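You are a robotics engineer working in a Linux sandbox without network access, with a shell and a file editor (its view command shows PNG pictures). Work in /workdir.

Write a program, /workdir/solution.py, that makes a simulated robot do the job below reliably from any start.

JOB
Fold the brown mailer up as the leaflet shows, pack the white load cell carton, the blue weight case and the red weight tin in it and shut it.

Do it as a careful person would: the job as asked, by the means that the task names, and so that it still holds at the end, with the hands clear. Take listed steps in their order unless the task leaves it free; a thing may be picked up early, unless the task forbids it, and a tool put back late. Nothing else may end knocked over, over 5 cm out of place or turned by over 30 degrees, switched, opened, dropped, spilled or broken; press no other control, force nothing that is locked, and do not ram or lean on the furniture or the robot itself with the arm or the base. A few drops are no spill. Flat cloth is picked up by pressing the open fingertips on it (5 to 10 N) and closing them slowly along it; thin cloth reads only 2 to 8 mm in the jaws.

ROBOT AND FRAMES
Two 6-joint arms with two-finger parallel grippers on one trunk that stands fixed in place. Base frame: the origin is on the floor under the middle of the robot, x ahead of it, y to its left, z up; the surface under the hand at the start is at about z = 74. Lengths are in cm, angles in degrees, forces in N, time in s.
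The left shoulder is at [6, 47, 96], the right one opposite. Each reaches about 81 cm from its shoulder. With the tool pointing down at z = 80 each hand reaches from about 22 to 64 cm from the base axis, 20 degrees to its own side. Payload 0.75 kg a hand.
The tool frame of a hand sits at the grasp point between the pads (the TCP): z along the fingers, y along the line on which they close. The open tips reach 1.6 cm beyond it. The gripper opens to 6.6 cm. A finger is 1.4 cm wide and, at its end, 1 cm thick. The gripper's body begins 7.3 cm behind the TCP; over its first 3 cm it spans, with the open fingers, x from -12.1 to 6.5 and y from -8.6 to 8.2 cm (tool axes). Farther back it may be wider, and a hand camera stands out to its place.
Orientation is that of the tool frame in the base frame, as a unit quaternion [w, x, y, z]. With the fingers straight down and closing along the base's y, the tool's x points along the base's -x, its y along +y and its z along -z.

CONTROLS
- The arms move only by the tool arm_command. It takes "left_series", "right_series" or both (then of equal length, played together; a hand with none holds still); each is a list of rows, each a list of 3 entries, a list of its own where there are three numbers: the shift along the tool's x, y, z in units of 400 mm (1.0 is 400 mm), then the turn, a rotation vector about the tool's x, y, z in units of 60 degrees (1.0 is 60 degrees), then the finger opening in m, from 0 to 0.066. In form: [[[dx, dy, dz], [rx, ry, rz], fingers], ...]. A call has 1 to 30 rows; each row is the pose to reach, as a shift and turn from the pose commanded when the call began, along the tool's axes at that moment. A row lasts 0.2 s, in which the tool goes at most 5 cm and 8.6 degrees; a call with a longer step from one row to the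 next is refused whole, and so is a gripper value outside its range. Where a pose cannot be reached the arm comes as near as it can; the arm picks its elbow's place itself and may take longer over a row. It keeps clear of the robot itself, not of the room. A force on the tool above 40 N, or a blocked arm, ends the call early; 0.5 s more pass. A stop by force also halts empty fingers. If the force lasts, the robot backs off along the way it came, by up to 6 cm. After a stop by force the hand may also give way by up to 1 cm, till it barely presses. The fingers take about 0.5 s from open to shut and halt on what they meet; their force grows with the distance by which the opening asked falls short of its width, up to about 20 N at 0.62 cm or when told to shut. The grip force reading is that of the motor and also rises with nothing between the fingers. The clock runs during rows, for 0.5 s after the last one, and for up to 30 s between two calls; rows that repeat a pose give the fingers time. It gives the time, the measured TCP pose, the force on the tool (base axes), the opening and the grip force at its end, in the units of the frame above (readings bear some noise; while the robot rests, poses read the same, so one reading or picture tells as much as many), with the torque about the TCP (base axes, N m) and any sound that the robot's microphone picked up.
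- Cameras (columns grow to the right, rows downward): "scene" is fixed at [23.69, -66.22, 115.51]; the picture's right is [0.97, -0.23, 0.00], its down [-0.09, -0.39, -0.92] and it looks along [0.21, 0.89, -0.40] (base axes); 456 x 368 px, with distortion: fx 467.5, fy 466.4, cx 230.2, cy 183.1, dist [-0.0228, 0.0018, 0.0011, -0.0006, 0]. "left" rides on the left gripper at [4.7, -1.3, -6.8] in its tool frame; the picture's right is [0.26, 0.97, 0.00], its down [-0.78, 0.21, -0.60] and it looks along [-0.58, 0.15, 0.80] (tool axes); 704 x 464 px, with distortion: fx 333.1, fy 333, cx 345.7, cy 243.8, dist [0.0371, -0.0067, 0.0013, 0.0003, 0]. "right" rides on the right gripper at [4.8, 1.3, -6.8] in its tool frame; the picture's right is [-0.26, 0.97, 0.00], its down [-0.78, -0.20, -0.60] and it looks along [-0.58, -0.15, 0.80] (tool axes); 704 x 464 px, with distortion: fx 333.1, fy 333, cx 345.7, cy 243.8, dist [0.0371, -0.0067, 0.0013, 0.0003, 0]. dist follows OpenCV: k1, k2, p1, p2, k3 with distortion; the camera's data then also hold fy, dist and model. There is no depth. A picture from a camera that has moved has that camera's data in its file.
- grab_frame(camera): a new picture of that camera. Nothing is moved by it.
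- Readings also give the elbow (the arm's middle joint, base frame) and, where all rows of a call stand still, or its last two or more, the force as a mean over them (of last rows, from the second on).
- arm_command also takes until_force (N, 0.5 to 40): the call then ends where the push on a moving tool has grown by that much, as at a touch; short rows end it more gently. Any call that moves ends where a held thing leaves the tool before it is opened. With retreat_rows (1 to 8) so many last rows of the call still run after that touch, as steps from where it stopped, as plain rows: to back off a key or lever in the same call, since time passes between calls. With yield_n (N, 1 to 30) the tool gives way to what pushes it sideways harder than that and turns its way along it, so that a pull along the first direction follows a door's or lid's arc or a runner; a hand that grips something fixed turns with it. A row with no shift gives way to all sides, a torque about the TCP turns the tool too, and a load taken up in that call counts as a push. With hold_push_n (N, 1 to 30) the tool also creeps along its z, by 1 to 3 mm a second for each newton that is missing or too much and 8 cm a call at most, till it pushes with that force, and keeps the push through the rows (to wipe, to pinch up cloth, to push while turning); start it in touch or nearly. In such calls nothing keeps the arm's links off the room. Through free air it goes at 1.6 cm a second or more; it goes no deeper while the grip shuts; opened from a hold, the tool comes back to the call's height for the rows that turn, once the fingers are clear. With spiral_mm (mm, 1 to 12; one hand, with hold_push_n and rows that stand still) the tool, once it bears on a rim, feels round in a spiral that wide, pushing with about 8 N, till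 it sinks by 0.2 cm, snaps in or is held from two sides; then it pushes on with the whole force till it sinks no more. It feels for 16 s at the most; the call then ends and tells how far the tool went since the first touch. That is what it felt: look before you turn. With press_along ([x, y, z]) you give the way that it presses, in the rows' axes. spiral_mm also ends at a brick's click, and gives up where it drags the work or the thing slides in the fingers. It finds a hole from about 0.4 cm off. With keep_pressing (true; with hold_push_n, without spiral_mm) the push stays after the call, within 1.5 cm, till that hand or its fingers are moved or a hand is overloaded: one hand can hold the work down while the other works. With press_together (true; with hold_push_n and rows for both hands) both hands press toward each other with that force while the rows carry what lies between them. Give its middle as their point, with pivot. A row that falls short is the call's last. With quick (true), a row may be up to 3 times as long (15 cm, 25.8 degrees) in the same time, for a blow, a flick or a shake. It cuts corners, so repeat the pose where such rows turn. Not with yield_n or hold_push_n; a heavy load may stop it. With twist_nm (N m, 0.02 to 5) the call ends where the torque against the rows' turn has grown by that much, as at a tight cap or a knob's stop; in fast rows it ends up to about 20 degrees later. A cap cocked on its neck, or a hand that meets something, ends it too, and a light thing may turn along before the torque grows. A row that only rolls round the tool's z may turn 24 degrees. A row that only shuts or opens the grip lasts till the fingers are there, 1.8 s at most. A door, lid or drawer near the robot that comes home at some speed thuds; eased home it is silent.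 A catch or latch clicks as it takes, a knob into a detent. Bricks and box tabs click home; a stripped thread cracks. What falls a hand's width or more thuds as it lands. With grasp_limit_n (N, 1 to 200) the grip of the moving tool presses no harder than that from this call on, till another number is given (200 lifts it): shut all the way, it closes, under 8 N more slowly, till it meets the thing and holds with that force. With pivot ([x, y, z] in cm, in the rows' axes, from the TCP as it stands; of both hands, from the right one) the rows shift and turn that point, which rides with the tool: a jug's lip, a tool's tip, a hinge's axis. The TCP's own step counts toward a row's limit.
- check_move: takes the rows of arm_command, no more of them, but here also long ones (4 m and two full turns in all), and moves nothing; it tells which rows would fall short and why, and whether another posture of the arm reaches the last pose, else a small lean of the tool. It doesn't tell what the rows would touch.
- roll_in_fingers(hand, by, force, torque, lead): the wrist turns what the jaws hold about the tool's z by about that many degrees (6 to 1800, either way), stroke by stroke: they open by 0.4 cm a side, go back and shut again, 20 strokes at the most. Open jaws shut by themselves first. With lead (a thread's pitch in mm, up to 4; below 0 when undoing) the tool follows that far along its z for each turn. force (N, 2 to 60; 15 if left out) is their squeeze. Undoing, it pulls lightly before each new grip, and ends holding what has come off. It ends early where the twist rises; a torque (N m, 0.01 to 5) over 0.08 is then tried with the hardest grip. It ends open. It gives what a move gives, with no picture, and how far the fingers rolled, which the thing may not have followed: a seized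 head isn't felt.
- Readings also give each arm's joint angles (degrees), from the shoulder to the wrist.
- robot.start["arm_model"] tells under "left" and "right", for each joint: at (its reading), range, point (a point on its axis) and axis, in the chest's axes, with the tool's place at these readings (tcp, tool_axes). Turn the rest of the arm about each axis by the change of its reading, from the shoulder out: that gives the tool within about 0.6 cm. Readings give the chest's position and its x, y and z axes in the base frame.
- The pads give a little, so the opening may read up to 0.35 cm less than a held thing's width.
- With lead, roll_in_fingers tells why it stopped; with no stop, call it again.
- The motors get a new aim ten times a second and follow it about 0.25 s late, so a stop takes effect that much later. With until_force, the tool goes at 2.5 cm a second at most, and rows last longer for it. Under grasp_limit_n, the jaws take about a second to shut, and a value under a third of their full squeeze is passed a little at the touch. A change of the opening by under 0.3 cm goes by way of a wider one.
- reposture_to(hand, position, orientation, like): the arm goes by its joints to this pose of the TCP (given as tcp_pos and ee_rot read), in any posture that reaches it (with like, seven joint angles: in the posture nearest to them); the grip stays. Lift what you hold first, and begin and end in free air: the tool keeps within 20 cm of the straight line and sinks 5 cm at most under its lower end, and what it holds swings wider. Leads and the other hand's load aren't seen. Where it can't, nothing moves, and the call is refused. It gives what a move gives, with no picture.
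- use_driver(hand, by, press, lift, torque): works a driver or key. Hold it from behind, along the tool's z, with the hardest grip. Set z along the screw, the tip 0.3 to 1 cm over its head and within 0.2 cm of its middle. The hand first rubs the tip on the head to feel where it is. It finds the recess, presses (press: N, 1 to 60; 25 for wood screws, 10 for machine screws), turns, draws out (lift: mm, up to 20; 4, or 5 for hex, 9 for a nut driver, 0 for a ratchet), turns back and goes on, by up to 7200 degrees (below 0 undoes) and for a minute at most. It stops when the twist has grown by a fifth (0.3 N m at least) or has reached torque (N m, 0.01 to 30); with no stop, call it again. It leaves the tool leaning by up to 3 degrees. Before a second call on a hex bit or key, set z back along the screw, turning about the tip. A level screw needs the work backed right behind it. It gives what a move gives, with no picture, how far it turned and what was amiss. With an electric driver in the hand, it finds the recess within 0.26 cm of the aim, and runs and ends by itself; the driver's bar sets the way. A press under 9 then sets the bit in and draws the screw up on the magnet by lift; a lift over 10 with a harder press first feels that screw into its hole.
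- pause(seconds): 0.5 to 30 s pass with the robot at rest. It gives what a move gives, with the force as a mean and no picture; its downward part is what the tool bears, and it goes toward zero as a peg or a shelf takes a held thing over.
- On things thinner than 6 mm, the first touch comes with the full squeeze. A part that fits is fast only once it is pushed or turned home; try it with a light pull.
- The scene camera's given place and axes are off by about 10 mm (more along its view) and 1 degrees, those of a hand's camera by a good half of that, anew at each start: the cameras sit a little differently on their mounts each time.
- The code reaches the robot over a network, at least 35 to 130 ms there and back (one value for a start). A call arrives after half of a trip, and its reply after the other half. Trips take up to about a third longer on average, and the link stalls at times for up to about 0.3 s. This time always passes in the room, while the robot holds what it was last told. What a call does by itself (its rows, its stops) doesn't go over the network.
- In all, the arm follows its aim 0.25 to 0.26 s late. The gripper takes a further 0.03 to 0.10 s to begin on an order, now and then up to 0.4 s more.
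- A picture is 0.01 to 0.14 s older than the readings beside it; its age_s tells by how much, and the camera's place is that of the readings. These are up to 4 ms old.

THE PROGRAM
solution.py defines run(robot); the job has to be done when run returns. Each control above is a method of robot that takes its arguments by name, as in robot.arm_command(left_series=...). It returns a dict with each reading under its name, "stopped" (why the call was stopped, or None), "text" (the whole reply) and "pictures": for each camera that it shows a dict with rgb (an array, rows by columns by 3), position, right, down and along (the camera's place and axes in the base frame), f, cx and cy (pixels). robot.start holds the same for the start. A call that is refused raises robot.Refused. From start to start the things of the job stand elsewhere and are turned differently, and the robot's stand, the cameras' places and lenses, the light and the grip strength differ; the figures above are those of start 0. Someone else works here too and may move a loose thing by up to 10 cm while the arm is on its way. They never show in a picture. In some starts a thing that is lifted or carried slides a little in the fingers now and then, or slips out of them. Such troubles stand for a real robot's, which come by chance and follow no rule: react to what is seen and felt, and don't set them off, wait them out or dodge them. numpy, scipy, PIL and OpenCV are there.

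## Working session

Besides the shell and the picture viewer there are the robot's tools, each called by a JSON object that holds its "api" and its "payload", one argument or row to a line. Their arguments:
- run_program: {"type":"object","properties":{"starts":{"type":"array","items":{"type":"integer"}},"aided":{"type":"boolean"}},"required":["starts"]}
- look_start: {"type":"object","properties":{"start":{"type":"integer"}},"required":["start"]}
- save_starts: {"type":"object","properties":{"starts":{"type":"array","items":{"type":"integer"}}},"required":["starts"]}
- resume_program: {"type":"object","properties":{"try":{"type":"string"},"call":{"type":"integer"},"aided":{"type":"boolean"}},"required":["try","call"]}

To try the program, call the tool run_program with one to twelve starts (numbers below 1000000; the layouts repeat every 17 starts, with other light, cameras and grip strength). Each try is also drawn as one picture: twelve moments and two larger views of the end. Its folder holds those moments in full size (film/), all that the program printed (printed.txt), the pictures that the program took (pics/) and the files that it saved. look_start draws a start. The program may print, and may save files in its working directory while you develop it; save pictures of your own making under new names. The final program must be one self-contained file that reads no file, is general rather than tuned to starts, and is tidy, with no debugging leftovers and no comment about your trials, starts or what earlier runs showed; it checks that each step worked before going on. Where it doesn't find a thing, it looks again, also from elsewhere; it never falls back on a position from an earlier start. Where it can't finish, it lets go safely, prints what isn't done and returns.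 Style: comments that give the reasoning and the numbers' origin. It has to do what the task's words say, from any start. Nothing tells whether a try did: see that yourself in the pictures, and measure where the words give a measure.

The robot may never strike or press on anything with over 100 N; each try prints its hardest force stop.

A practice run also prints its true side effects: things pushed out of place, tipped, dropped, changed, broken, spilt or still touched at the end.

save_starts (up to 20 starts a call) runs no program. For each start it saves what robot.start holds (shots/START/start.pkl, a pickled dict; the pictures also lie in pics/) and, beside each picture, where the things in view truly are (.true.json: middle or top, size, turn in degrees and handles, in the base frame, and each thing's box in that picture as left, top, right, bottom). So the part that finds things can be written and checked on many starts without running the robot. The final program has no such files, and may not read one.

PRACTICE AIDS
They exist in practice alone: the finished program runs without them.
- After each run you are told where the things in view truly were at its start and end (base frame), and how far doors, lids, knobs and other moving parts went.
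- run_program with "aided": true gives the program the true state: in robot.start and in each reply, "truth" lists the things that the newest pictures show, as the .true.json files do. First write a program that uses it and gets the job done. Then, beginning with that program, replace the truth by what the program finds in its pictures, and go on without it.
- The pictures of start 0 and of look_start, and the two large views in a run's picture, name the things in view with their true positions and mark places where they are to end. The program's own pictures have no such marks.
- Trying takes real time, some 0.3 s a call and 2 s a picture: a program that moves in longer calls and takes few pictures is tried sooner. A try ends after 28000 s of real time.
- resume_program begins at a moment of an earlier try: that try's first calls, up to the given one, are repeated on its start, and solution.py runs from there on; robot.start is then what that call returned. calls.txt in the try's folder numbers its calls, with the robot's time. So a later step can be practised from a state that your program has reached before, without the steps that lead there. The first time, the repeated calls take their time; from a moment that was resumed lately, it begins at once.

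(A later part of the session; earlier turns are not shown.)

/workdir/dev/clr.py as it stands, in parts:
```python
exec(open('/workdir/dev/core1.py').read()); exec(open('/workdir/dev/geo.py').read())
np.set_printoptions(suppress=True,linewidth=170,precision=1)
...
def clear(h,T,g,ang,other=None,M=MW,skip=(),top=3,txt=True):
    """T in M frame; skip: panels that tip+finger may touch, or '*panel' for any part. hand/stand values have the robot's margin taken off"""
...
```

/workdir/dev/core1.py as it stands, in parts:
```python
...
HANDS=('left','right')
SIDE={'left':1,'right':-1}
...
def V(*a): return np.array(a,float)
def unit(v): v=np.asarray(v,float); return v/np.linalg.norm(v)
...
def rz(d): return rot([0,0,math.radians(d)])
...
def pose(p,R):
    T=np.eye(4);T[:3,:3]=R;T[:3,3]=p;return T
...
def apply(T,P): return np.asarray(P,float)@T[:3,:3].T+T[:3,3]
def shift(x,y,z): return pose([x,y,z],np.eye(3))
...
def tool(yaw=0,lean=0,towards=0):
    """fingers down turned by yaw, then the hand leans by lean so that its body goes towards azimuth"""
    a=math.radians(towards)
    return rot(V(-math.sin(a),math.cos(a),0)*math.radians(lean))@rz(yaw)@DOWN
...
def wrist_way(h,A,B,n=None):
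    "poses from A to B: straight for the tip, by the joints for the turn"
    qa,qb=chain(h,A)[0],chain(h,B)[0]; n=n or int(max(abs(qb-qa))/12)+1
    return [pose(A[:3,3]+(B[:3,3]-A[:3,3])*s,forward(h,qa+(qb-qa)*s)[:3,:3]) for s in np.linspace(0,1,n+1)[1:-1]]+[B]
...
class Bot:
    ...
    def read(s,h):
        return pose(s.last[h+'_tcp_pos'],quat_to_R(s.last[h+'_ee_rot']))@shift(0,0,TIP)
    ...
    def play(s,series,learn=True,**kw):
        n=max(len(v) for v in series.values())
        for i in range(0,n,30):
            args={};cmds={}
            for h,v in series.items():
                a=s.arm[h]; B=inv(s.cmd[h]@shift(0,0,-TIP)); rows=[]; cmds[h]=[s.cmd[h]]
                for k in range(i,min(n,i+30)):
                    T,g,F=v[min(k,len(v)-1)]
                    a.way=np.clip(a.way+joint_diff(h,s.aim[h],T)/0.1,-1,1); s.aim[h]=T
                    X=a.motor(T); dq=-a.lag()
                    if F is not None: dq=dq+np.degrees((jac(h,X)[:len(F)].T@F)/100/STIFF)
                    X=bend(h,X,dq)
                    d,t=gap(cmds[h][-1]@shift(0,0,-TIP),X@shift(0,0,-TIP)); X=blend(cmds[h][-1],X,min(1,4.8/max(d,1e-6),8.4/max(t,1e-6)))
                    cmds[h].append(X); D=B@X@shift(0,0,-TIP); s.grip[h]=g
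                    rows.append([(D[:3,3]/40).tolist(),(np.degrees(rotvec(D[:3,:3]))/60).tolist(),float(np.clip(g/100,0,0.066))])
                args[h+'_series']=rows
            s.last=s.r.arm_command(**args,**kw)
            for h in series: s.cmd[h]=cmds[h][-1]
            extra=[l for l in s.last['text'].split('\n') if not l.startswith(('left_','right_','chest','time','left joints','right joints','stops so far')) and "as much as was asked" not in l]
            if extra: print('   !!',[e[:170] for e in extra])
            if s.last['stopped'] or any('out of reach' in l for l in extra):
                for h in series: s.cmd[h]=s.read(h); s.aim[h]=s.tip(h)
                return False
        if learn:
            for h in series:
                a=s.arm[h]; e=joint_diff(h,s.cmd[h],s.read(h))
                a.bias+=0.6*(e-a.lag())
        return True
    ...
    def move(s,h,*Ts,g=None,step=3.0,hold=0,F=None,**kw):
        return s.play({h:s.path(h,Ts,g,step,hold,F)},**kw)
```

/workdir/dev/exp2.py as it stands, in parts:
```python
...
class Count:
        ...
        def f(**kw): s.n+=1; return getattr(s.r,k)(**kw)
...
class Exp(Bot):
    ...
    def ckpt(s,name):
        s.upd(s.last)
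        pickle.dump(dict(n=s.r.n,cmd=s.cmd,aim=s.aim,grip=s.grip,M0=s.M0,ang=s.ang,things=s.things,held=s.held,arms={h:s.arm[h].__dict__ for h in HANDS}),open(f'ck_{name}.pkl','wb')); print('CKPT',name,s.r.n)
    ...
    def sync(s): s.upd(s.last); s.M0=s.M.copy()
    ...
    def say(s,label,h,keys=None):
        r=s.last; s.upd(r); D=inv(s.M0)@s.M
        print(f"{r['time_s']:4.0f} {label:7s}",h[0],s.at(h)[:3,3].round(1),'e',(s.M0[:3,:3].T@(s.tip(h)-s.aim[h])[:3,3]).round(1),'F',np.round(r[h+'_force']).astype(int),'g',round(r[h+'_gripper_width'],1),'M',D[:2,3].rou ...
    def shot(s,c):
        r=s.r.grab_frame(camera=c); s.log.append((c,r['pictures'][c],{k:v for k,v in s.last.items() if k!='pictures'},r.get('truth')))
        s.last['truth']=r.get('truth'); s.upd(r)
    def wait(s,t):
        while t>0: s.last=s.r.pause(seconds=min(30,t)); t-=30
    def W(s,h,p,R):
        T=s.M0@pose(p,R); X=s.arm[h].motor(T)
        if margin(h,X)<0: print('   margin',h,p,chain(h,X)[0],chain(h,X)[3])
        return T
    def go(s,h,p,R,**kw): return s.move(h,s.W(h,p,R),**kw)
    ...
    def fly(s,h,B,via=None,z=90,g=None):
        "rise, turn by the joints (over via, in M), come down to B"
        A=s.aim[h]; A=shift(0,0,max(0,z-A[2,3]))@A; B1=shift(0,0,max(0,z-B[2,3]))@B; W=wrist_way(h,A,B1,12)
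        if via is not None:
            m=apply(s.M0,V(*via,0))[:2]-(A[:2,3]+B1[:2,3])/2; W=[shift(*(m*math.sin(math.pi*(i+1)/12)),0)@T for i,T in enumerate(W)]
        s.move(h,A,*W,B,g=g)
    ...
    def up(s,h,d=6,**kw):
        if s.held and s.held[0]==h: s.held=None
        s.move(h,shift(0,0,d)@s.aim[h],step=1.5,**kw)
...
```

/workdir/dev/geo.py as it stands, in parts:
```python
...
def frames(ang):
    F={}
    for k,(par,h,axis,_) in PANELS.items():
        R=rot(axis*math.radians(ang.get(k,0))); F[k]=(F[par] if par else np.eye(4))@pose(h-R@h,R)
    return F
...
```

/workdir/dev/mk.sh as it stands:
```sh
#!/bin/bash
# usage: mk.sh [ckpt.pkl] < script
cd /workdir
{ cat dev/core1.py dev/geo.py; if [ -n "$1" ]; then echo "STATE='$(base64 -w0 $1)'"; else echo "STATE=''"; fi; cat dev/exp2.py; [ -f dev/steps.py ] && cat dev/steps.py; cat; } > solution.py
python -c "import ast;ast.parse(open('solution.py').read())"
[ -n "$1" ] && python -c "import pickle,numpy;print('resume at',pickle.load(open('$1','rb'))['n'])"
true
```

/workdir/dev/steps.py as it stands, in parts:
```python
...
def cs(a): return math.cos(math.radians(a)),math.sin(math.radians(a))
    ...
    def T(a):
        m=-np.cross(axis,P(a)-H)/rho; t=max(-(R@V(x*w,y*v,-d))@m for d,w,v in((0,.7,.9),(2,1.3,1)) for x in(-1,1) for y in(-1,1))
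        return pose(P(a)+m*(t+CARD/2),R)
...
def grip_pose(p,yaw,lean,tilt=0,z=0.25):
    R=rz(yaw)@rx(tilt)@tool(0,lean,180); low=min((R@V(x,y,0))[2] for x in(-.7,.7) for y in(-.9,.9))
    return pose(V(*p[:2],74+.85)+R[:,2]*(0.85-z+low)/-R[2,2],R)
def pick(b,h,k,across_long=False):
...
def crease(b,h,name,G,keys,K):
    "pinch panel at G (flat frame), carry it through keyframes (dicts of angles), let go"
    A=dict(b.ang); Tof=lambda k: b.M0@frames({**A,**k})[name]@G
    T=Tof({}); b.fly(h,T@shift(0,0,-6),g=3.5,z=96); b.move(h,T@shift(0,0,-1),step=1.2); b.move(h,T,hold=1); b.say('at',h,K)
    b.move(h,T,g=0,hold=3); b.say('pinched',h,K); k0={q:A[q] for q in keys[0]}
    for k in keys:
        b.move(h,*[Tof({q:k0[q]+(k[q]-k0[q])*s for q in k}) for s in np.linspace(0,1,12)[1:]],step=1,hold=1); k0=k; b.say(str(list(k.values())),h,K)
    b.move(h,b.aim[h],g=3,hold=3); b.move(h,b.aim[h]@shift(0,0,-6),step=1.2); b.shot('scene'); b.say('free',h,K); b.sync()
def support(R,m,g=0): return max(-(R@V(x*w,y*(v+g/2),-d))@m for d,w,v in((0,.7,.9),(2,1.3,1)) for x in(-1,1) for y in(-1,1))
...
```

```bash
cd /workdir; cat >> dev/steps.py <<'E'
def straddle(P,Q,e,out,beta,ysign):
    "jaws on P and Q across a crease along e; out: roughly the outward bisector; beta: tilt toward e"
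    c=unit(Q-P); c=c*np.sign(c@ysign); m=unit(np.cross(c,e)); m=m*np.sign(m@out); cb,sb=cs(beta); z=-(m*cb+e*sb)
    return pose((P+Q)/2+m*.7*abs(sb),np.c_[np.cross(c,z),c,z]),np.linalg.norm(Q-P)
def wing_grip(A,h,a,l,x=19,sd=2.5):
    s=SIDE[h]; n='L' if s>0 else 'R'; Fr=frames({**A,'lid':l,n+'wing':a}); L=Fr['lid']
    return straddle(apply(Fr[n+'wing'],V(x,s*(7.7+sd),0)),apply(L,V(x,s*(7.7-sd),0)),L[:3,0],-L[:3,2],np.interp(l,[0,65],[55,15]),V(0,1,0))
def tuck_grip(A,l,a,y=-3,r=3.0,beta=15):
    Fr=frames({**A,'lid':l,'tuck':a}); L=Fr['lid']
    return straddle(apply(L,V(22.35-r,y,0)),apply(Fr['tuck'],V(22.35+r,y,0)),V(0,-1,0),-L[:3,2],beta,V(1,0,0))
def shut(b):
    K='front back lid Lwing Rwing tuck'; A=dict(b.ang); l0=A['lid']
    def row(T,g,back=0): return b.M0@T@shift(0,0,-back),min(6.6,g+back),None
    def run(fs,k0,k1,n):
        b.play({h:[f(*(V(*k0)+(V(*k1)-V(*k0))*s)) for s in np.linspace(0,1,n+1)[1:]] for h,f in fs.items()}); b.say(str(k1[:2]),list(fs)[0],K)
    fs={h:(lambda a,l,back=0,h=h:row(*wing_grip(A,h,a,l),back)) for h in HANDS}
    for h in HANDS: b.fly(h,fs[h](50,l0,6)[0],g=6.6,z=96)
    ks=[(50,l0,6),(50,l0,.5),(75,l0,0),(97,l0+4,0),(97,20,0),(97,42,0),(95,63,0)]
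    for k0,k1 in zip(ks,ks[1:]): run(fs,k0,k1,7)
    h='right'; b.move(h,b.aim[h],g=b.grip[h]+1,hold=2); b.move(h,b.aim[h]@shift(0,0,-5),step=1); b.shot('scene'); b.sync(); b.say('one hand',h,K); b.ckpt('half'); tuck2(b)
def tuck2(b):
    K='front back lid Lwing Rwing tuck'; A=dict(b.ang); h='right'; l0=A['lid']; a0=A['tuck']
    def row(T,g,back=0): return b.M0@T@shift(0,0,-back),min(6.6,g+back),None
    def run(fs,k0,k1,n):
        b.play({h:[f(*(V(*k0)+(V(*k1)-V(*k0))*s)) for s in np.linspace(0,1,n+1)[1:]] for h,f in fs.items()}); b.say(str(k1[:2]),list(fs)[0],K)
    fs={h:lambda l,a,back=0:row(*tuck_grip(A,l,a),back)}
    b.fly(h,fs[h](l0,a0,5)[0],g=6.6,z=90,via=(0,-14))
    ks=[(l0,a0,5),(l0,a0,.5),(l0+2,75,0),(l0+2,104,0)]
    for k0,k1 in zip(ks,ks[1:]): run(fs,k0,k1,7)
    o='left'; b.move(o,b.aim[o],g=b.grip[o]+1,hold=2); b.move(o,b.aim[o]@shift(0,0,-6),step=1); b.shot('scene')
    ks=[(l0+2,104,0),(72,104,0),(80,100,0)]
    for k0,k1 in zip(ks,ks[1:]): run(fs,k0,k1,7)
    R=tool(0,30,90); b.fly(o,b.W(o,(-1.5,4.5,11),R),g=0,z=84); b.go(o,(-1.5,4.5,8.4),R,step=.5,hold=1); b.say('finger',o,K)
    b.move(h,b.aim[h],g=b.grip[h]+1.2,hold=3); b.move(h,b.aim[h]@shift(0,0,-8),step=1); b.shot('scene')
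    for z,f in((7.5,2),(6.8,3),(6.5,4),(6.4,9)): b.go(o,(-2,4.5,z),R,F=V(0,0,-f),step=.4,hold=2,learn=False); b.say(f'press{f}',o,K)
    b.ckpt('pressed'); b.up(o,6); b.shot('scene'); b.say('free',o,K); b.wait(30); b.say('later',o,K)
E
cat > dev/t9.py <<'E'
exec(open('/workdir/dev/clr.py').read()); exec(open('/workdir/dev/steps.py').read())
M=pose([35,0,74],np.eye(3))
A=dict(front=84,back=84,lid=-48,Lfear=88,Lbear=88,Rfear=88,Rbear=88,Louter=90,Ltop=82,Linner=97,Router=90,Rtop=82,Rinner=97,tuck=50)
for a,l in((50,-7),(97,-3),(97,20),(97,42),(95,63)):
    B=dict(A,lid=l,Lwing=a,Rwing=a); T,g=wing_grip(A,'left',a,l); print(a,l,round(g,1),clear('left',T,g,B,other=wing_grip(A,'right',a,l),M=M,skip=('lid','Lwing')))
for l,a in((62,50),(64,104),(72,104),(80,100)):
    B=dict(A,lid=l,Lwing=88,Rwing=88,tuck=a); T,g=tuck_grip(A,l,a); print(a,l,round(g,1),clear('right',T,g,B,other=wing_grip(A,'left',95,63),M=M,skip=('lid','tuck')))
print(clear('right',T,g,B,other=(pose([-1.5,4.5,8.4],tool(0,30,90)),0),M=M,skip=('lid','tuck')))
E
python dev/t9.py
dev/mk.sh runs/039_start4/ck_creased.pkl <<'E'
def run(robot):
    b=Exp(robot); shut(b)
E
```

```text
50 -7 4.7 reach -18 q [-34.  73.  11. -43. 120. -74.] finger/tuck 1.0 rail/hand 1.7 rail/lid 5.8
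97 -3 3.5 reach  20 q [-34.  50.  54. -40.  90. -79.] finger/tuck 0.7 rail/lid 5.2 rail/hand 5.7
97 20 3.5 reach  36 q [-36.  34.  83. -44.  65. -60.] finger/tuck 1.1 rail/lid 5.3 rail/Lwing 5.8
97 42 3.5 reach  41 q [-38.  28. 100. -56.  49. -34.] finger/tuck 1.6 tip/Linner 3.7 tip/Ltop 3.7
95 63 3.6 reach  34 q [-39.  27. 109. -70.  42.  -5.] tip/Ltop 1.0 tip/Linner 1.0 tip/Louter 1.1
50 62 5.6 reach  38 q [ 53.  32.  82.  19.  60. 135.] finger/Rwing 3.4 cam/hand 4.2 wrist/leaflet 9.0
104 64 3.9 reach  11 q [ 63.  26.  99. -18.  34. 164.] finger/Rwing 2.9 tip/front 2.9 tip/Rinner 5.1
104 72 3.9 reach  -1 q [  67.   27.  103.  -39.   30. -176.] tip/front 1.4 finger/Rwing 2.9 rail/stand 3.1
100 80 4.1 reach  17 q [  70.   28.  106.  -57.   30. -158.] tip/front 0.3 rail/stand 1.2 finger/Rwing 3.0
reach  17 q [  70.   28.  106.  -57.   30. -158.] tip/front 0.3 rail/stand 1.2 cam/hand 2.4
resume at 352
```

```bash
cd /workdir; python - <<'E'
s=open('dev/steps.py').read()
s=s.replace("V(0,-1,0),-L[:3,2],beta,V(1,0,0))","V(0,-1,0),-L[:3,2],beta,V(-1,0,0))").replace("y=-3,r=3.0,beta=15","y=-3,r=3.0,beta=25")
s=s.replace("""    fs={h:(lambda a,l,back=0,h=h:row(*wing_grip(A,h,a,l),back)) for h in HANDS}
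    for h in HANDS: b.fly(h,fs[h](50,l0,6)[0],g=6.6,z=96)
    ks=[(50,l0,6),(50,l0,.5),(75,l0,0),(97,l0+4,0),(97,20,0),(97,42,0),(95,63,0)]""",
"""    def wing(h,d,l):
        T,g=wing_grip(A,h,98,l); return row(shift(*(V(0,SIDE[h]*d,0)-frames({**A,'lid':l})['lid'][:3,2]*d/4))@T,g)
    fs={h:(lambda d,l,h=h:wing(h,d,l)) for h in HANDS}
    for h in HANDS: b.fly(h,fs[h](5,l0+4)[0],g=3.5,z=96)
    ks=[(5,l0+4),(2,l0+4),(0,l0+4),(0,20),(0,42),(0,63)]""")
open('dev/steps.py','w').write(s)
E
cat > dev/t9.py <<'E'
exec(open('/workdir/dev/clr.py').read()); exec(open('/workdir/dev/steps.py').read())
M=pose([35.4,0,74],np.eye(3))
A=dict(front=84,back=84,lid=-48,Lfear=88,Lbear=88,Rfear=88,Rbear=88,Louter=90,Ltop=82,Linner=97,Router=90,Rtop=82,Rinner=97,tuck=50)
for l,a in((62,50),(64,104),(72,104),(80,100)):
    B=dict(A,lid=l,Lwing=88,Rwing=88,tuck=a); T,g=tuck_grip(A,l,a); print(a,l,round(g,1),clear('right',T,g,B,other=wing_grip(A,'left',95,63),M=M,skip=('lid','tuck')))
print(clear('right',T,g,B,other=(pose([-1.5,4.5,8.4],tool(0,30,90)),0),M=M,skip=('lid','tuck')))
E
python dev/t9.py
dev/mk.sh runs/039_start4/ck_creased.pkl <<'E'
def run(robot):
    b=Exp(robot); shut(b)
E
```

```text
50 62 5.6 reach  41 q [ 50.  29.  91.  30.  50. -56.] finger/Rwing 3.0 d405/hand 4.1 cam/lid 5.9
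104 64 3.9 reach  11 q [ 60.  23. 106.  -9.  19. -27.] finger/Rwing 2.3 tip/front 2.9 rail/lid 4.8
104 72 3.9 reach   7 q [ 63.  24. 111. -49.  15.  11.] tip/front 1.4 finger/Rwing 2.3 rail/stand 3.4
100 80 4.1 reach   9 q [ 66.  26. 113. -82.  17.  44.] tip/front 0.3 rail/stand 1.5 finger/Rwing 2.4
reach   9 q [ 66.  26. 113. -82.  17.  44.] tip/front 0.3 rail/stand 1.5 finger/Rwing 2.4
resume at 352
```

{"api": "resume_program", "payload": {
  "try": "runs/039_start4",
  "call": 352,
  "aided": true
}}

```text
start 4: the program ran to its end; ended at 806 s after 31 calls; force stops 1, the hardest at 64 N; side effects: order box front is still touched; order box lid is still touched; order box flap is still touched; order box left side is still touched; picture: runs/041_start4/film.png
truly, at the start (base frame, cm): brown mailer middle [34.8, 8.3, 74.1], turned -77.0 degrees; white load cell carton middle [52.6, -9.3, 74.8], turned 161.0 degrees; brown mailer inside top [35.2, 8.4, 74.3], turned -77.0 degrees; blue weight case middle [61.7, -8.8, 74.8], turned 97.0 degrees; red weight tin middle [54.4, -17.0, 74.8], turned -71.0 degrees; brown mailer left back ear middle [40.5, 20.9, 74.1], turned to 0.0 degrees (shut 90.0, open 0.0); brown mailer left outer wall middle [32.1, 19.8, 74.1], turned to -0.0 degrees (shut 90.0, open 0.0); brown mailer left wall top middle [31.4, 22.9, 74.1], turned to 0.0 degrees (shut 90.0, open 0.0); brown mailer back wall middle [43.1, 10.3, 74.1], turned to -0.0 degrees (shut 90.0, open 0.0); brown mailer left inner wall middle [30.6, 26.0, 74.1], turned to 0.0 degrees (shut 90.0, open 0.0); brown mailer left lid wing middle [49.1, 21.8, 74.1], turned to 0.0 degrees (shut 90.0, open 0.0); blue spacer middle [36.5, -29.0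, 74.6], turned -86.0 degrees; brown mailer left front ear middle [24.1, 17.1, 74.1], turned to -0.0 degrees (shut 90.0, open 0.0); thumb nut middle [44.0, -29.0, 74.7], turned 0.0 degrees; brown mailer lid middle [51.3, 12.2, 74.1], turned to -0.0 degrees (shut 90.0, open 0.0); brown mailer right inner wall middle [38.9, -9.4, 74.1], turned to 0.0 degrees (shut 90.0, open 0.0)
truly, at the end (base frame, cm): brown mailer middle [23.2, -4.7, 74.2], turned -90.0 degrees; white load cell carton middle [43.9, -21.2, 74.8], turned 180.0 degrees; blue weight case middle [61.7, -8.8, 74.8], turned 97.0 degrees; red weight tin middle [54.4, -17.0, 74.8], turned -71.0 degrees; brown mailer left lid wing middle [23.5, 5.1, 82.1], turned to -13.2 degrees (shut 90.0, open 0.0); brown mailer left wall top middle [23.1, 3.8, 79.9], turned to 95.1 degrees (shut 90.0, open 0.0); brown mailer left inner wall middle [23.1, 3.4, 77.0], turned to 84.2 degrees (shut 90.0, open 0.0); brown mailer left outer wall middle [23.1, 4.2, 77.1], turned to 89.5 degrees (shut 90.0, open 0.0); brown mailer lid middle [23.5, -4.7, 81.7], turned to 70.7 degrees (shut 90.0, open 0.0); brown mailer back wall middle [28.8, -4.7, 77.1], turned to 91.4 degrees (shut 90.0, open 0.0); brown mailer tuck flap middle [15.7, -4.7, 83.4], turned to 15.5 degrees (shut 90.0, open 0.0); brown mailer right lid wing middle [23.6, -14.4, 82.2], turned to -13.1 degrees (shut 90.0, open 0.0); brown mailer right wall top middle [23.2, -13.2, 80.0], turned to 95.1 degrees (shut 90.0, open 0.0); brown mailer right inner wall middle [23.2, -12.8, 77.1], turned to 84.1 degrees (shut 90.0, open 0.0); brown mailer right back ear middle [26.3, -13.2, 76.9], turned to 89.5 degrees (shut 90.0, open 0.0); brown mailer right outer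 wall middle [23.2, -13.5, 77.1], turned to 89.5 degrees (shut 90.0, open 0.0)
truly, parts that move: brown mailer left back ear turns from 90 (shut) to 0 (open) degrees: 0 at the start, 0 to 89.5 on the way, 89.5 at the end; brown mailer left outer wall turns from 90 (shut) to 0 (open) degrees: -0 at the start, -0 to 89.5 on the way, 89.5 at the end; brown mailer left wall top turns from 90 (shut) to 0 (open) degrees: 0 at the start, 0 to 96.6 on the way, 95.1 at the end; brown mailer back wall turns from 90 (shut) to 0 (open) degrees: -0 at the start, -0 to 91.4 on the way, 91.4 at the end; brown mailer left inner wall turns from 90 (shut) to 0 (open) degrees: 0 at the start, 0 to 90 on the way, 84.2 at the end; brown mailer left lid wing turns from 90 (shut) to 0 (open) degrees: 0 at the start, -13.2 to 55.1 on the way, -13.2 at the end; brown mailer left front ear turns from 90 (shut) to 0 (open) degrees: -0 at the start, -0 to -0 on the way, -0 at the end; brown mailer lid turns from 90 (shut) to 0 (open) degrees: -0 at the start, -7.3 to 70.7 on the way, 70.7 at the end
 g 4.0 M [-2.3  1.1] -6 0 back=84 Lwing=54 lid=-1 front~84 Rwing=51 tuck=51
 756 (72, 104) r [ 2.3 -3.1 14.4] e [ 5.2 -0.1  5.8] F [10  2 23] g 3.8 M [-2.3  1. ] -8 0 back=84 Lwing=53 lid=32 front~84 Rwing=49 tuck=54
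   !! ['stopped in row 2 (right hand): the force on the tool passed its limit at 64 N (the readings are from after the stop); the commanded pose is now the measured one']
 757 (80, 100) r [ 2.5 -3.1 14.8] e [0. 0. 0.] F [-1 -2  4] g 3.9 M [-2.5  1.1] -7 0 back=85 Lwing=53 lid=32 front~84 Rwing=49 tuck=69
 762 finger  l [ 2.1  4.  10.4] e [ 3.6 -0.5  2. ] F [13  6 24] g 0.0 M [-3.5 -1.4] -8 0 back=86 Lwing=52 lid=32 front~84 Rwing=48 tuck=51
   !! ["left hand out of reach, approached as far as the arm can: row 2 (row 2: the arm would meet the robot's body; short by 0.6 cm and 0.0 degrees)", 'stopped in row 3 (left hand): the arm was blocked (hand on something outside); the commanded pose is now the measured one']
 767 press2  l [ 2.1  3.9 10.3] e [0. 0. 0.] F [0 1 4] g 0.0 M [-3.5 -1.4] -8 0 back=88 Lwing=44 lid=30 front~84 Rwing=39 tuck=51
   !! ["left hand out of reach, approached as far as the arm can: row 12 (row 12: the arm would meet the robot's body; short by 0.4 cm and 0.0 degrees)", 'stopped in row 12 (left hand): the arm was blocked (hand on something outside); the commanded pose is now the measured one']
 770 press3  l [ 1.9  3.9 10.2] e [0. 0. 0.] F [0 4 2] g 0.0 M [-3.5 -1.4] -8 0 back=89 Lwing=35 lid=31 front~84 Rwing=31 tuck=51
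   !! ["left hand out of reach, approached as far as the arm can: row 12 (row 12: the arm would meet the robot's body; short by 0.6 cm and 1.0 degrees)"]
 773 press4  l [-0.5  4.2  7.6] e [0. 0. 0.] F [18 -5 14] g 0.0 M [-3.5 -1.4] -7 0 back=91 Lwing=-12 lid=70 front~84 Rwing=-12 tuck=17
   !! ["left hand out of reach, approached as far as the arm can: row 1 (row 1: the arm would meet the robot's body; short by 4.7 cm and 7.0 degrees)"]
 774 press9  l [-0.5  4.2  7.6] e [0. 0. 0.] F [18 -4 15] g 0.0 M [-3.5 -1.4] -7 0 back=91 Lwing=-12 lid=70 front~84 Rwing=-12 tuck=17
CKPT pressed 380
   !! ["left hand out of reach, approached as far as the arm can: row 1 (row 1: the arm would meet the robot's body; short by 4.6 cm and 5.0 degrees)"]
 775 free    l [-0.5  4.2  7.6] e [0. 0. 0.] F [18 -4 15] g 0.0 M [-3.5 -1.4] -7 0 back=91 Lwing=-13 lid=70 front~84 Rwing=-13 tuck=17
 806 later   l [-0.7  4.2  7.6] e [-0.2  0.   0. ] F [15  0 17] g 0.0 M [-3.5 -1.4] -8 0 back=91 Lwing=-13 lid=71 front~84 Rwing=-13 tuck=16
```

```bash
cd /workdir; head -16 runs/041_start4/printed.txt | cut -c1-220
```

```text
   !! ['right hand out of reach, approached as far as the arm can: row 14 (row 14: the arm is stretched; short by 0.8 cm and 4.0 degrees)']
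 730 (2, -2.8) l [ 7.2  8.1 13.8] e [ 0.2 -0.7  0.3] F [-7  4  1] g 3.5 M [-0.8 -0. ] 0 0 back~84 Lwing=55 lid=-7 front~84 Rwing=51 tuck=50
   !! ['right hand out of reach, approached as far as the arm can: row 6 (row 6: joint 2 at its end (1 is at the shoulder); short by 0.4 cm and 0.0 degrees)']
 731 (0, -2.8) l [ 6.7  6.8 13.7] e [0. 0. 0.] F [-6  6  1] g 3.5 M [-2.7 -0.4] 1 0 back=84 Lwing=55 lid=-6 front~84 Rwing=51 tuck=50
 734 (0, 20) l [ 2.6  7.3 10.1] e [-0.9  0.6 -2.9] F [ 6 -4 -3] g 3.5 M [-6.1  0.4] -2 0 back=84 Lwing=55 lid=-5 front~84 Rwing=51 tuck=50
 736 (0, 42) l [ 0.7  6.9 10.4] e [-0.3  0.3 -1. ] F [ 6 -3 -4] g 3.5 M [-7.9  0.2] -4 0 back=84 Lwing=55 lid=-5 front~84 Rwing=51 tuck=50
 738 (0, 63) l [-0.9  6.7  8.7] e [-0.2  0.2 -0.4] F [1 0 2] g 3.5 M [-9.  -0.2] -4 0 back=84 Lwing=55 lid=-6 front~84 Rwing=51 tuck=50
 740 one hand r [ 9.5 -9.5 12.2] e [ 0.1 -0.  -0.3] F [ 6  3 -3] g 4.5 M [0. 0.] 0 0 back=84 Lwing=55 lid=-7 front~84 Rwing=51 tuck=50
CKPT half 362
   !! ['right hand out of reach, approached as far as the arm can: row 22 (row 22: joint 2, 5 at its end (1 is at the shoulder); short by 1.3 cm and 3.0 degrees)']
   !! ['right hand out of reach, approached as far as the arm can: row 1 (row 1: joint 2, 5 at its end (1 is at the shoulder); short by 3.2 cm and 6.0 degrees)']
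 747 (-7.3, 50.2) r [ 9.5 -6.9 17. ] e [0. 0. 0.] F [4 2 1] g 6.6 M [0. 0.] 0 0 back=84 Lwing=54 lid=-7 front=84 Rwing=51 tuck=50
   !! ['right hand out of reach, approached as far as the arm can: row 1 (row 1: joint 2, 5 at its end (1 is at the shoulder); short by 4.0 cm and 6.0 degrees)']
 748 (-5.3, 75) r [ 9.3 -6.6 16.9] e [0. 0. 0.] F [5 2 1] g 5.9 M [0. 0.] 0 0 back=84 Lwing=54 lid=-7 front=84 Rwing=51 tuck=50
 750 (-5.3, 104) r [ 7.  -3.  13.8] e [ 0.2 -0.  -1.5] F [11  9 -3] g 4.0 M [-2.3  1.1] -6 0 back=84 Lwing=54 lid=-1 front~84 Rwing=51 tuck=51
 756 (72, 104) r [ 2.3 -3.1 14.4] e [ 5.2 -0.1  5.8] F [10  2 23] g 3.8 M [-2.3  1. ] -8 0 back=84 Lwing=53 lid=32 front~84 Rwing=49 tuck=54
```

View /workdir/runs/041_start4/film.png

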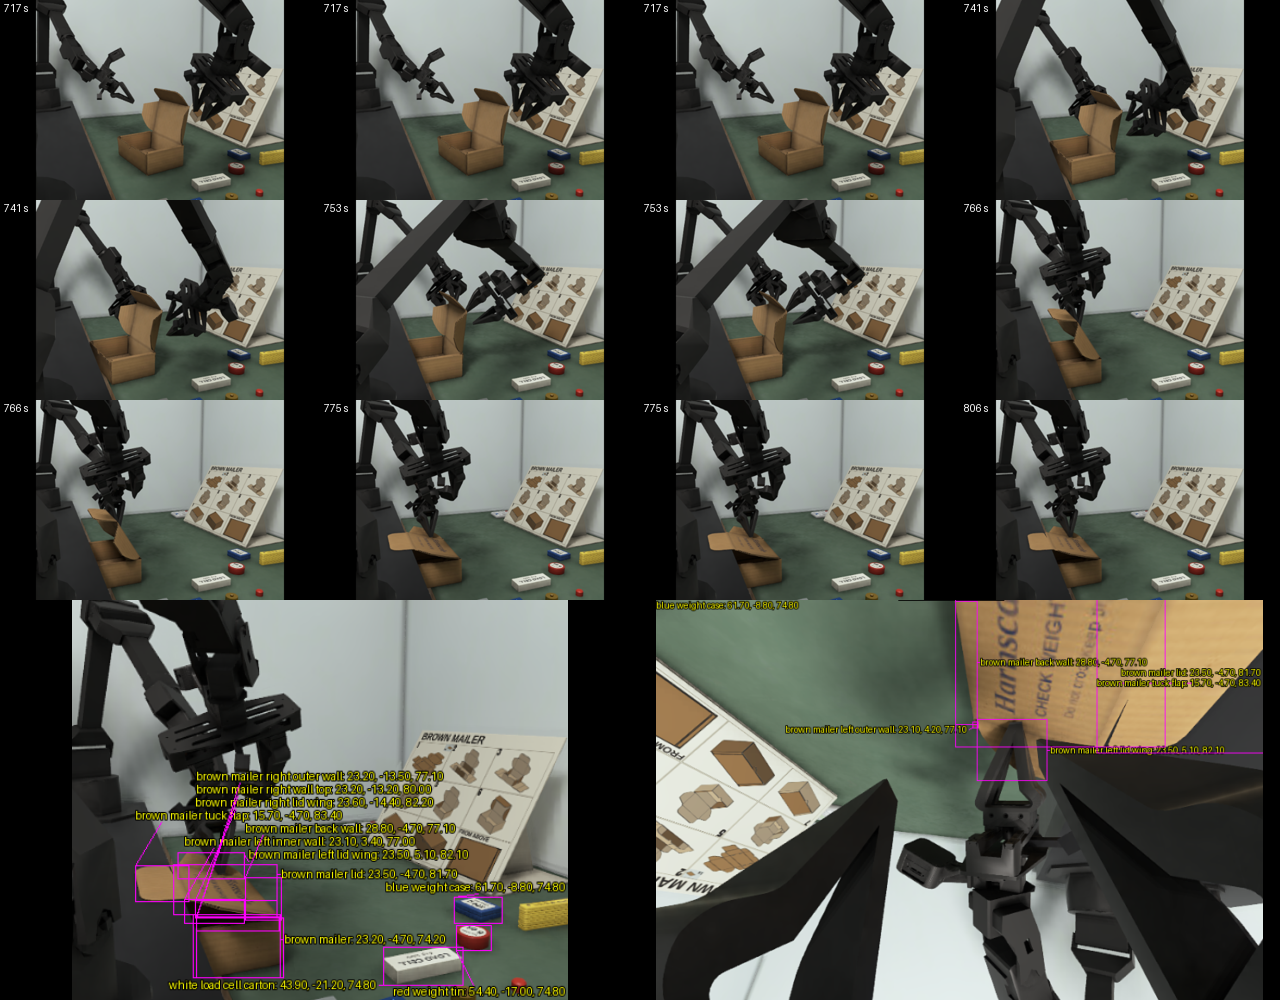

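```bash
cd /workdir
python - <<'E'
s=open('dev/core1.py').read()
s=s.replace("""                return False
""","""                if 'left the tool' not in str(s.last['stopped']): raise RuntimeError('stop')
                return False
""")
open('dev/core1.py','w').write(s)
s=open('dev/steps.py').read()
s=s.replace("step=1,hold=1); k0=k; b.say(str(list(k.values())),h,K)","step=1,hold=1); k0=k; b.say(str(list(k.values())),h,K)\n        if k.get('tuck',0)>150: b.wait(25)")
s=s.replace("np.interp(l,[0,65],[55,15])","np.interp(l,[0,65],[65,15])")
s+='''
def pack(b,k,p,yaw,w):
    h='right'; lean=pick(b,h,k); T=shift(0,0,.3)@b.M0@shift(0,0,-74)@grip_pose(p,yaw,15); A=b.aim[h]; B=shift(0,-18-p[1],2.5)@T
    b.move(h,*wrist_way(h,A,B,10)); b.move(h,shift(0,0,5.2)@B,shift(0,0,7.7)@T,hold=1); b.move(h,shift(0,0,.6)@T,step=1.2,hold=1); b.move(h,T,step=.3,hold=1,learn=False); b.say('down',h,'')
    b.move(h,T,g=w+.6,hold=3,learn=False); b.up(h,8); b.move(h,shift(0,0,5.2)@B); b.shot('scene'); b.sync()
def shut2(b):
    K='front back lid Lwing Rwing tuck'; A=dict(b.ang); l0=A['lid']
    def run(fs,k0,k1,n):
        b.play({h:[f(*(V(*k0)+(V(*k1)-V(*k0))*s)) for s in np.linspace(0,1,n+1)[1:]] for h,f in fs.items()}); b.say(str(k1[:2]),list(fs)[0],K)
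    def wing(h,d,l):
        T,g=wing_grip(A,h,98,l); return b.M0@shift(*(V(0,SIDE[h]*d,0)-frames({**A,'lid':l})['lid'][:3,2]*d/6))@T,g,None
    fs={h:(lambda d,l,h=h:wing(h,d,l)) for h in HANDS}
    for h in HANDS: b.fly(h,fs[h](4,l0)[0],g=3.5,z=96)
    ks=[(4,l0),(1.5,l0),(0,l0+2),(0,22),(0,42),(0,63)]
    for k0,k1 in zip(ks,ks[1:]): run(fs,k0,k1,7)
    h,o='right','left'; b.move(h,b.aim[h],g=b.grip[h]+1,hold=2); b.move(h,b.aim[h]@shift(0,0,-5),step=1); b.shot('scene'); b.sync(); b.say('one hand',h,K); b.ckpt('half')
    R=tool(0,30,-90); P=lambda l,d=0: apply(frames({**A,'lid':l})['lid'],V(19.5,-3,-d))+Z*.6
    b.move(h,b.W(h,P(63,3),R),g=0); b.move(h,b.W(h,P(66),R),step=.4,hold=1); b.say('finger',h,K)
    b.move(o,b.aim[o],g=b.grip[o]+1,hold=2); b.move(o,b.aim[o]@shift(0,0,-6),step=1); b.shot('scene')
    for l,f in((72,1),(80,2),(88,3),(94,4),(96,9)): b.go(h,P(l),R,F=V(0,0,-f),step=.3,hold=2,learn=False); b.say(f'press{l}',h,K)
    b.ckpt('pressed'); b.up(h,6); b.shot('scene'); b.say('free',h,K); b.wait(30); b.say('later',h,K)
'''
open('dev/steps.py','w').write(s)
E
cat > dev/t9.py <<'E'
exec(open('/workdir/dev/clr.py').read()); exec(open('/workdir/dev/steps.py').read())
M=pose([34.5,0,74],np.eye(3))
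A=dict(front=84,back=84,lid=-48,Lfear=88,Lbear=88,Rfear=88,Rbear=88,Louter=90,Ltop=82,Linner=97,Router=90,Rtop=82,Rinner=97)
G=pose([26,-5.2,.15],rz(20)@tool(180,90,-90))
for a in (0,50,100,140,165):
    B=dict(A,tuck=a); T=frames(B)['tuck']@G; print(a,clear('right',T,3 if a==0 else .3,B,M=M,skip=('tuck',)))
G=pose([18.0,-10.5,.15],rz(15)@tool(0,90,-90))
for a,l in ((0,-48),(50,-48),(100,-48),(135,-48),(90,0),(80,15),(70,4)):
    B=dict(A,tuck=96,lid=l,Rwing=a,Lwing=69); T=frames(B)['Rwing']@G; print(a,l,clear('right',T,3 if a==0 else .3,B,M=M,skip=('Rwing',)))
for a,l in((97,-7),(97,4),(97,20),(97,42),(95,63)):
    B=dict(A,lid=l,Lwing=a,Rwing=a,tuck=96); T,g=wing_grip(A,'left',a,l); print(a,l,round(g,1),clear('left',T,g,B,other=wing_grip(A,'right',a,l),M=M,skip=('lid','Lwing')))
E
python dev/t9.py
```

```text
0 reach   8 q [ 22.  62.  52.  82.  80. 123.] tip/lid 3.2 finger/Rwing 4.0 rail/leaflet 5.4
50 reach  28 q [26. 42. 82. 86. 59. 65.] tip/lid 2.8 finger/Rwing 3.5 d405/table 8.6
100 reach  34 q [ 31.  36. 104. 119.  51. -12.] tip/lid 2.6 finger/Rwing 2.7 rail/kit 6.9
140 reach  26 q [ 33.  44. 108. 140.  67. -69.] finger/Rwing -0.0 tip/lid 1.0 rail/Router 3.4
165 reach  18 q [ 33.  52. 104. 141.  78. -95.] finger/lid -0.1 wrist/kit 0.0 finger/Rwing 0.0
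0 -48 reach  18 q [ 19.  52.  86.  89.  79. -83.] tip/lid 2.9 rail/table 3.2 tip/tuck 4.4
50 -48 reach  19 q [ 35.  25. 103.  57.  27. -30.] tip/lid 2.5 finger/tuck 3.3 d405/leaflet 9.0
100 -48 reach  28 q [ 55.  42.  64. -24.  71.  66.] finger/tuck 1.0 tip/lid 2.2 d405/leaflet 9.0
135 -48 reach -57 q [ 58.  75.  11. -38. 122.  66.] finger/tuck -0.1 tip/lid 1.0 rail/Lwing 1.0
90 0 reach  36 q [ 72.  34. 105. -89.  63. 136.] finger/tuck 1.3 tip/lid 2.5 cam/Router 3.5
80 15 reach  20 q [  74.   39.  115. -111.   74.  155.] wrist/stand -0.1 cam/front 0.6 cam/Rfear 0.8
70 4 reach  19 q [  67.   29.  123. -122.   56.  156.] finger/tuck 2.2 tip/lid 2.5 cam/Router 2.9
97 -7 3.5 reach  18 q [-36.  52.  48. -32.  94. -85.] finger/tuck 0.3 rail/hand 3.5 rail/lid 5.3
97 4 3.5 reach  29 q [-38.  41.  66. -30.  79. -80.] finger/tuck 0.4 rail/hand 4.2 rail/lid 5.4
97 20 3.5 reach  39 q [-39.  31.  85. -37.  61. -66.] finger/tuck 0.9 rail/lid 5.3 rail/Lwing 5.7
97 42 3.5 reach  37 q [-40.  26. 102. -54.  45. -37.] finger/tuck 1.4 tip/Linner 3.8 tip/Ltop 3.8
95 63 3.6 reach  33 q [-40.  27. 110. -71.  41.  -5.] tip/Ltop 1.0 tip/Linner 1.1 tip/Louter 1.1
```

```bash
cd /workdir; cat > dev/t9.py <<'E'
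exec(open('/workdir/dev/clr.py').read()); exec(open('/workdir/dev/steps.py').read())
M=pose([35,0,74],np.eye(3))
A=dict(front=84,back=84,lid=-48,Lfear=88,Lbear=88,Rfear=88,Rbear=88,Louter=90,Ltop=82,Linner=97,Router=90,Rtop=82,Rinner=97)
for an in (10,20):
  G=pose([17.6,-10.5,.15],rz(an)@tool(0,90,-90))
  for a,l in ((0,-48),(50,-48),(100,-40),(118,-30),(118,-15),(118,0),(125,-10),(110,14),(80,4)):
    B=dict(A,tuck=96,lid=l,Rwing=a,Lwing=69); T=frames(B)['Rwing']@G; print(an,a,l,clear('right',T,3 if a==0 else .3,B,M=M,skip=('Rwing',)))
E
python dev/t9.py
```

```text
10 0 -48 reach  17 q [ 19.  53.  89.  95.  78. -88.] rail/table 2.5 tip/lid 2.9 tip/tuck 4.8
10 50 -48 reach  12 q [ 36.  25. 107.  71.  20. -43.] tip/lid 2.5 finger/tuck 3.8 cam/kit 8.3
10 100 -40 reach  32 q [ 59.  38.  76. -39.  63.  81.] finger/tuck 1.7 tip/lid 2.3 d405/leaflet 9.0
10 118 -30 reach  18 q [ 65.  52.  56. -48.  87.  90.] rail/tuck 0.5 tip/lid 1.7 d405/leaflet 9.0
10 118 -15 reach  19 q [ 69.  51.  65. -60.  87. 107.] rail/tuck 0.5 tip/lid 1.7 d405/leaflet 9.0
10 118 0 reach  16 q [ 73.  54.  69. -71.  91. 123.] rail/tuck 0.5 tip/lid 1.7 cam/front 2.4
10 125 -10 reach  11 q [ 70.  59.  54. -62.  96. 108.] rail/tuck -0.1 tip/lid 1.4 rail/Lwing 3.5
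10 110 14 reach  15 q [ 76.  55.  81. -84.  92. 139.] wrist/stand -1.5 cam/front -0.1 finger/tuck 1.3
10 80 4 reach  23 q [  71.   36.  115. -110.   66.  152.] cam/Router 1.4 cam/Rtop 1.5 cam/front 1.5
20 0 -48 reach  16 q [ 19.  54.  81.  84.  80. -78.] tip/lid 2.8 rail/table 3.4 tip/tuck 4.7
20 50 -48 reach  25 q [ 34.  27.  99.  49.  33. -22.] tip/lid 2.4 finger/tuck 3.3 d405/leaflet 9.0
20 100 -40 reach  30 q [ 56.  40.  69. -27.  68.  71.] finger/tuck 1.0 tip/lid 2.2 d405/leaflet 9.0
20 118 -30 reach  17 q [ 62.  53.  50. -38.  90.  84.] finger/tuck 0.1 tip/lid 1.6 d405/leaflet 9.0
20 118 -15 reach  21 q [ 67.  49.  63. -51.  85. 102.] finger/tuck 0.1 tip/lid 1.6 d405/leaflet 9.0
20 118 0 reach  20 q [ 72.  50.  70. -63.  86. 119.] finger/tuck 0.1 tip/lid 1.6 cam/front 4.4
20 125 -10 reach  14 q [ 68.  56.  53. -53.  94. 105.] rail/tuck -0.1 tip/lid 1.3 rail/Lwing 3.5
20 110 14 reach  20 q [ 76.  50.  83. -77.  85. 136.] finger/tuck 0.4 cam/front 1.1 wrist/stand 1.7
20 80 4 reach  32 q [  70.   31.  114. -102.   55.  143.] finger/tuck 1.7 tip/lid 2.4 cam/Router 3.3
```

```bash
cd /workdir; sed -i "s/if k.get('tuck',0)>150: b.wait(25)/if k.get('tuck',0)>150 or (k.get('Lwing',0)+k.get('Rwing',0))>115: b.wait(25)/" dev/steps.py
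dev/mk.sh runs/038_start4/ck_parked.pkl <<'E'
def run(robot):
    b=Exp(robot); K='back lid Lwing Rwing tuck'
    b.up('right',2); b.move('right',shift(0,-18,0)@b.aim['right'])
    b.fly('left',b.W('left',(3,22,18),tool(0,30,90)),z=92)
    pack(b,'W',(.4,3.55),0,3.4); pack(b,'R',(-1,-3),0,4.4); b.ckpt('packed')
    crease(b,'right','tuck',pose([26,-5.2,.15],rz(20)@tool(180,90,-90)),[dict(tuck=50,lid=-48),dict(tuck=110,lid=-45),dict(tuck=163,lid=-40),dict(tuck=100,lid=-46)],K)
    crease(b,'right','Rwing',pose([17.6,-10.5,.15],rz(15)@tool(0,90,-90)),[dict(Rwing=50,lid=-46),dict(Rwing=118,lid=-30),dict(Rwing=72,lid=-38)],K)
    b.fly('right',b.W('right',(5,-22,18),tool(0,30,-90)),z=96)
    crease(b,'left','Lwing',pose([17.6,10.5,.15],rz(-15)@tool(0,90,90)),[dict(Lwing=50,lid=-38),dict(Lwing=118,lid=-30),dict(Lwing=105,lid=8),dict(Lwing=75,lid=-4)],K)
    b.ckpt('creased')
    shut2(b)
E
```

```text
resume at 318
```

{"api": "resume_program", "payload": {
  "try": "runs/038_start4",
  "call": 318,
  "aided": true
}}

```text
start 4: the program crashed; ended at 698 s after 31 calls; force stops 0; side effects: none; picture: runs/042_start4/film.png
truly, at the start (base frame, cm): brown mailer middle [34.8, 8.3, 74.1], turned -77.0 degrees; white load cell carton middle [52.6, -9.3, 74.8], turned 161.0 degrees; brown mailer inside top [35.2, 8.4, 74.3], turned -77.0 degrees; blue weight case middle [61.7, -8.8, 74.8], turned 97.0 degrees; red weight tin middle [54.4, -17.0, 74.8], turned -71.0 degrees; brown mailer left back ear middle [40.5, 20.9, 74.1], turned to 0.0 degrees (shut 90.0, open 0.0); brown mailer left outer wall middle [32.1, 19.8, 74.1], turned to -0.0 degrees (shut 90.0, open 0.0); brown mailer left wall top middle [31.4, 22.9, 74.1], turned to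 0.0 degrees (shut 90.0, open 0.0); brown mailer back wall middle [43.1, 10.3, 74.1], turned to -0.0 degrees (shut 90.0, open 0.0); brown mailer left inner wall middle [30.6, 26.0, 74.1], turned to 0.0 degrees (shut 90.0, open 0.0); brown mailer left lid wing middle [49.1, 21.8, 74.1], turned to 0.0 degrees (shut 90.0, open 0.0); blue spacer middle [36.5, -29.0, 74.6], turned -86.0 degrees; brown mailer left front ear middle [24.1, 17.1, 74.1], turned to -0.0 degrees (shut 90.0, open 0.0); thumb nut middle [44.0, -29.0, 74.7], turned 0.0 degrees; brown mailer lid middle [51.3, 12.2, 74.1], turned to -0.0 degrees (shut 90.0, open 0.0); brown mailer right inner wall middle [38.9, -9.4, 74.1], turned to 0.0 degrees (shut 90.0, open 0.0)
truly, at the end (base frame, cm): brown mailer middle [33.5, -0.4, 74.1], turned -88.0 degrees; white load cell carton middle [33.5, 2.8, 75.1], turned -177.0 degrees; blue weight case middle [61.7, -8.8, 74.8], turned 97.0 degrees; brown mailer tuck flap middle [51.0, 0.1, 87.3], turned to 0.0 degrees (shut 90.0, open 0.0); brown mailer right lid wing middle [44.7, -9.9, 82.9], turned to -0.9 degrees (shut 90.0, open 0.0); brown mailer left lid wing middle [43.9, 9.7, 83.2], turned to 7.7 degrees (shut 90.0, open 0.0); brown mailer lid middle [44.3, -0.1, 82.9], turned to -51.4 degrees (shut 90.0, open 0.0); brown mailer left wall top middle [33.2, 8.1, 80.0], turned to 89.4 degrees (shut 90.0, open 0.0); brown mailer left back ear middle [36.7, 8.2, 77.2], turned to 89.4 degrees (shut 90.0, open 0.0); brown mailer left outer wall middle [33.2, 8.4, 77.1], turned to 89.5 degrees (shut 90.0, open 0.0); brown mailer left inner wall middle [33.2, 7.7, 77.1], turned to 89.9 degrees (shut 90.0, open 0.0); overload stop middle [51.5, -29.0, 74.6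], turned -90.0 degrees; brown mailer right wall top middle [33.7, -9.0, 80.0], turned to 79.4 degrees (shut 90.0, open 0.0); brown mailer back wall middle [39.4, -0.3, 77.1], turned to 84.3 degrees (shut 90.0, open 0.0); folding rule middle [75.5, -16.5, 75.7], turned -4.0 degrees; brown mailer right outer wall middle [33.7, -9.3, 77.1], turned to 89.6 degrees (shut 90.0, open 0.0)
truly, parts that move: brown mailer left back ear turns from 90 (shut) to 0 (open) degrees: 0 at the start, 0 to 89.4 on the way, 89.4 at the end; brown mailer left outer wall turns from 90 (shut) to 0 (open) degrees: -0 at the start, -0 to 89.5 on the way, 89.5 at the end; brown mailer left wall top turns from 90 (shut) to 0 (open) degrees: 0 at the start, 0 to 89.4 on the way, 89.4 at the end; brown mailer back wall turns from 90 (shut) to 0 (open) degrees: -0 at the start, -0 to 84.3 on the way, 84.3 at the end; brown mailer left inner wall turns from 90 (shut) to 0 (open) degrees: 0 at the start, 0 to 89.9 on the way, 89.9 at the end; brown mailer left lid wing turns from 90 (shut) to 0 (open) degrees: 0 at the start, 0 to 7.7 on the way, 7.7 at the end; brown mailer left front ear turns from 90 (shut) to 0 (open) degrees: -0 at the start, -0 to -0 on the way, -0 at the end; brown mailer lid turns from 90 (shut) to 0 (open) degrees: -0 at the start, -62.5 to -0 on the way, -51.4 at the end
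pick W 8 360.0 15
 649 grip    r [  9.6 -21.3   0.4] e [ 0.1 -0.  -0.1] F [2 1 6] g 3.3 M [-0.  -0.1] 0 0 
 659 down    r [0.4 3.3 0.7] e [-0.1 -0.2 -0. ] F [-5 -8  5] g 3.3 M [ 0.1 -0.1] 0 0 
pick R 9 30 15
 673 grip    r [ 20.1 -17.4   0.2] e [ 0.  -0.2 -0.2] F [-6 -5  3] g 4.2 M [0.  0.1] -1 2 
 683 down    r [-0.9 -3.   0.8] e [ 0. -0.  0.] F [-1 -2  4] g 4.2 M [-0.4  0.2] -1 0 
CKPT packed 347
   !! ['right hand out of reach, approached as far as the arm can: row 8 (row 8: joint 2 at its end (1 is at the shoulder); short by 1.0 cm and 0.0 degrees)']
Traceback (most recent call last):
  File "solution.py", line 456, in run
    crease(b,'right','tuck',pose([26,-5.2,.15],rz(20)@tool(180,90,-90)),[dict(tuck=50,lid=-48),dict(tuck=110,lid=-45),dict(tuck=163,lid=-40),dict(tuck=100,lid=-46)],K)
    ~~~~~~^^^^^^^^^^^^^^^^^^^^^^^^^^^^^^^^^^^^^^^^^^^^^^^^^^^^^^^^^^^^^^^^^^^^^^^^^^^^^^^^^^^^^^^^^^^^^^^^^^^^^^^^^^^^^^^^^^^^^^^^^^^^^^^^^^^^^^^^^^^^^^^^^^^^^^^^^^^^^
  File "solution.py", line 354, in crease
    T=Tof({}); b.fly(h,T@shift(0,0,-6),g=3.5,z=96); b.move(h,T@shift(0,0,-1),step=1.2); b.move(h,T,hold=1); b.say('at',h,K)
               ~~~~~^^^^^^^^^^^^^^^^^^^^^^^^^^^^^^
  File "solution.py", line 204, in fly
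    s.move(h,A,*W,B,g=g)
    ~~~~~~^^^^^^^^^^^^^^
  File "solution.py", line 120, in move
    return s.play({h:s.path(h,Ts,g,step,hold,F)},**kw)
           ~~~~~~^^^^^^^^^^^^^^^^^^^^^^^^^^^^^^^^^^^^^
  File "solution.py", line 106, in play
    if 'left the tool' not in str(s.last['stopped']): raise RuntimeError('stop')
                                                      ^^^^^^^^^^^^^^^^^^^^^^^^^^
RuntimeError: stop
```

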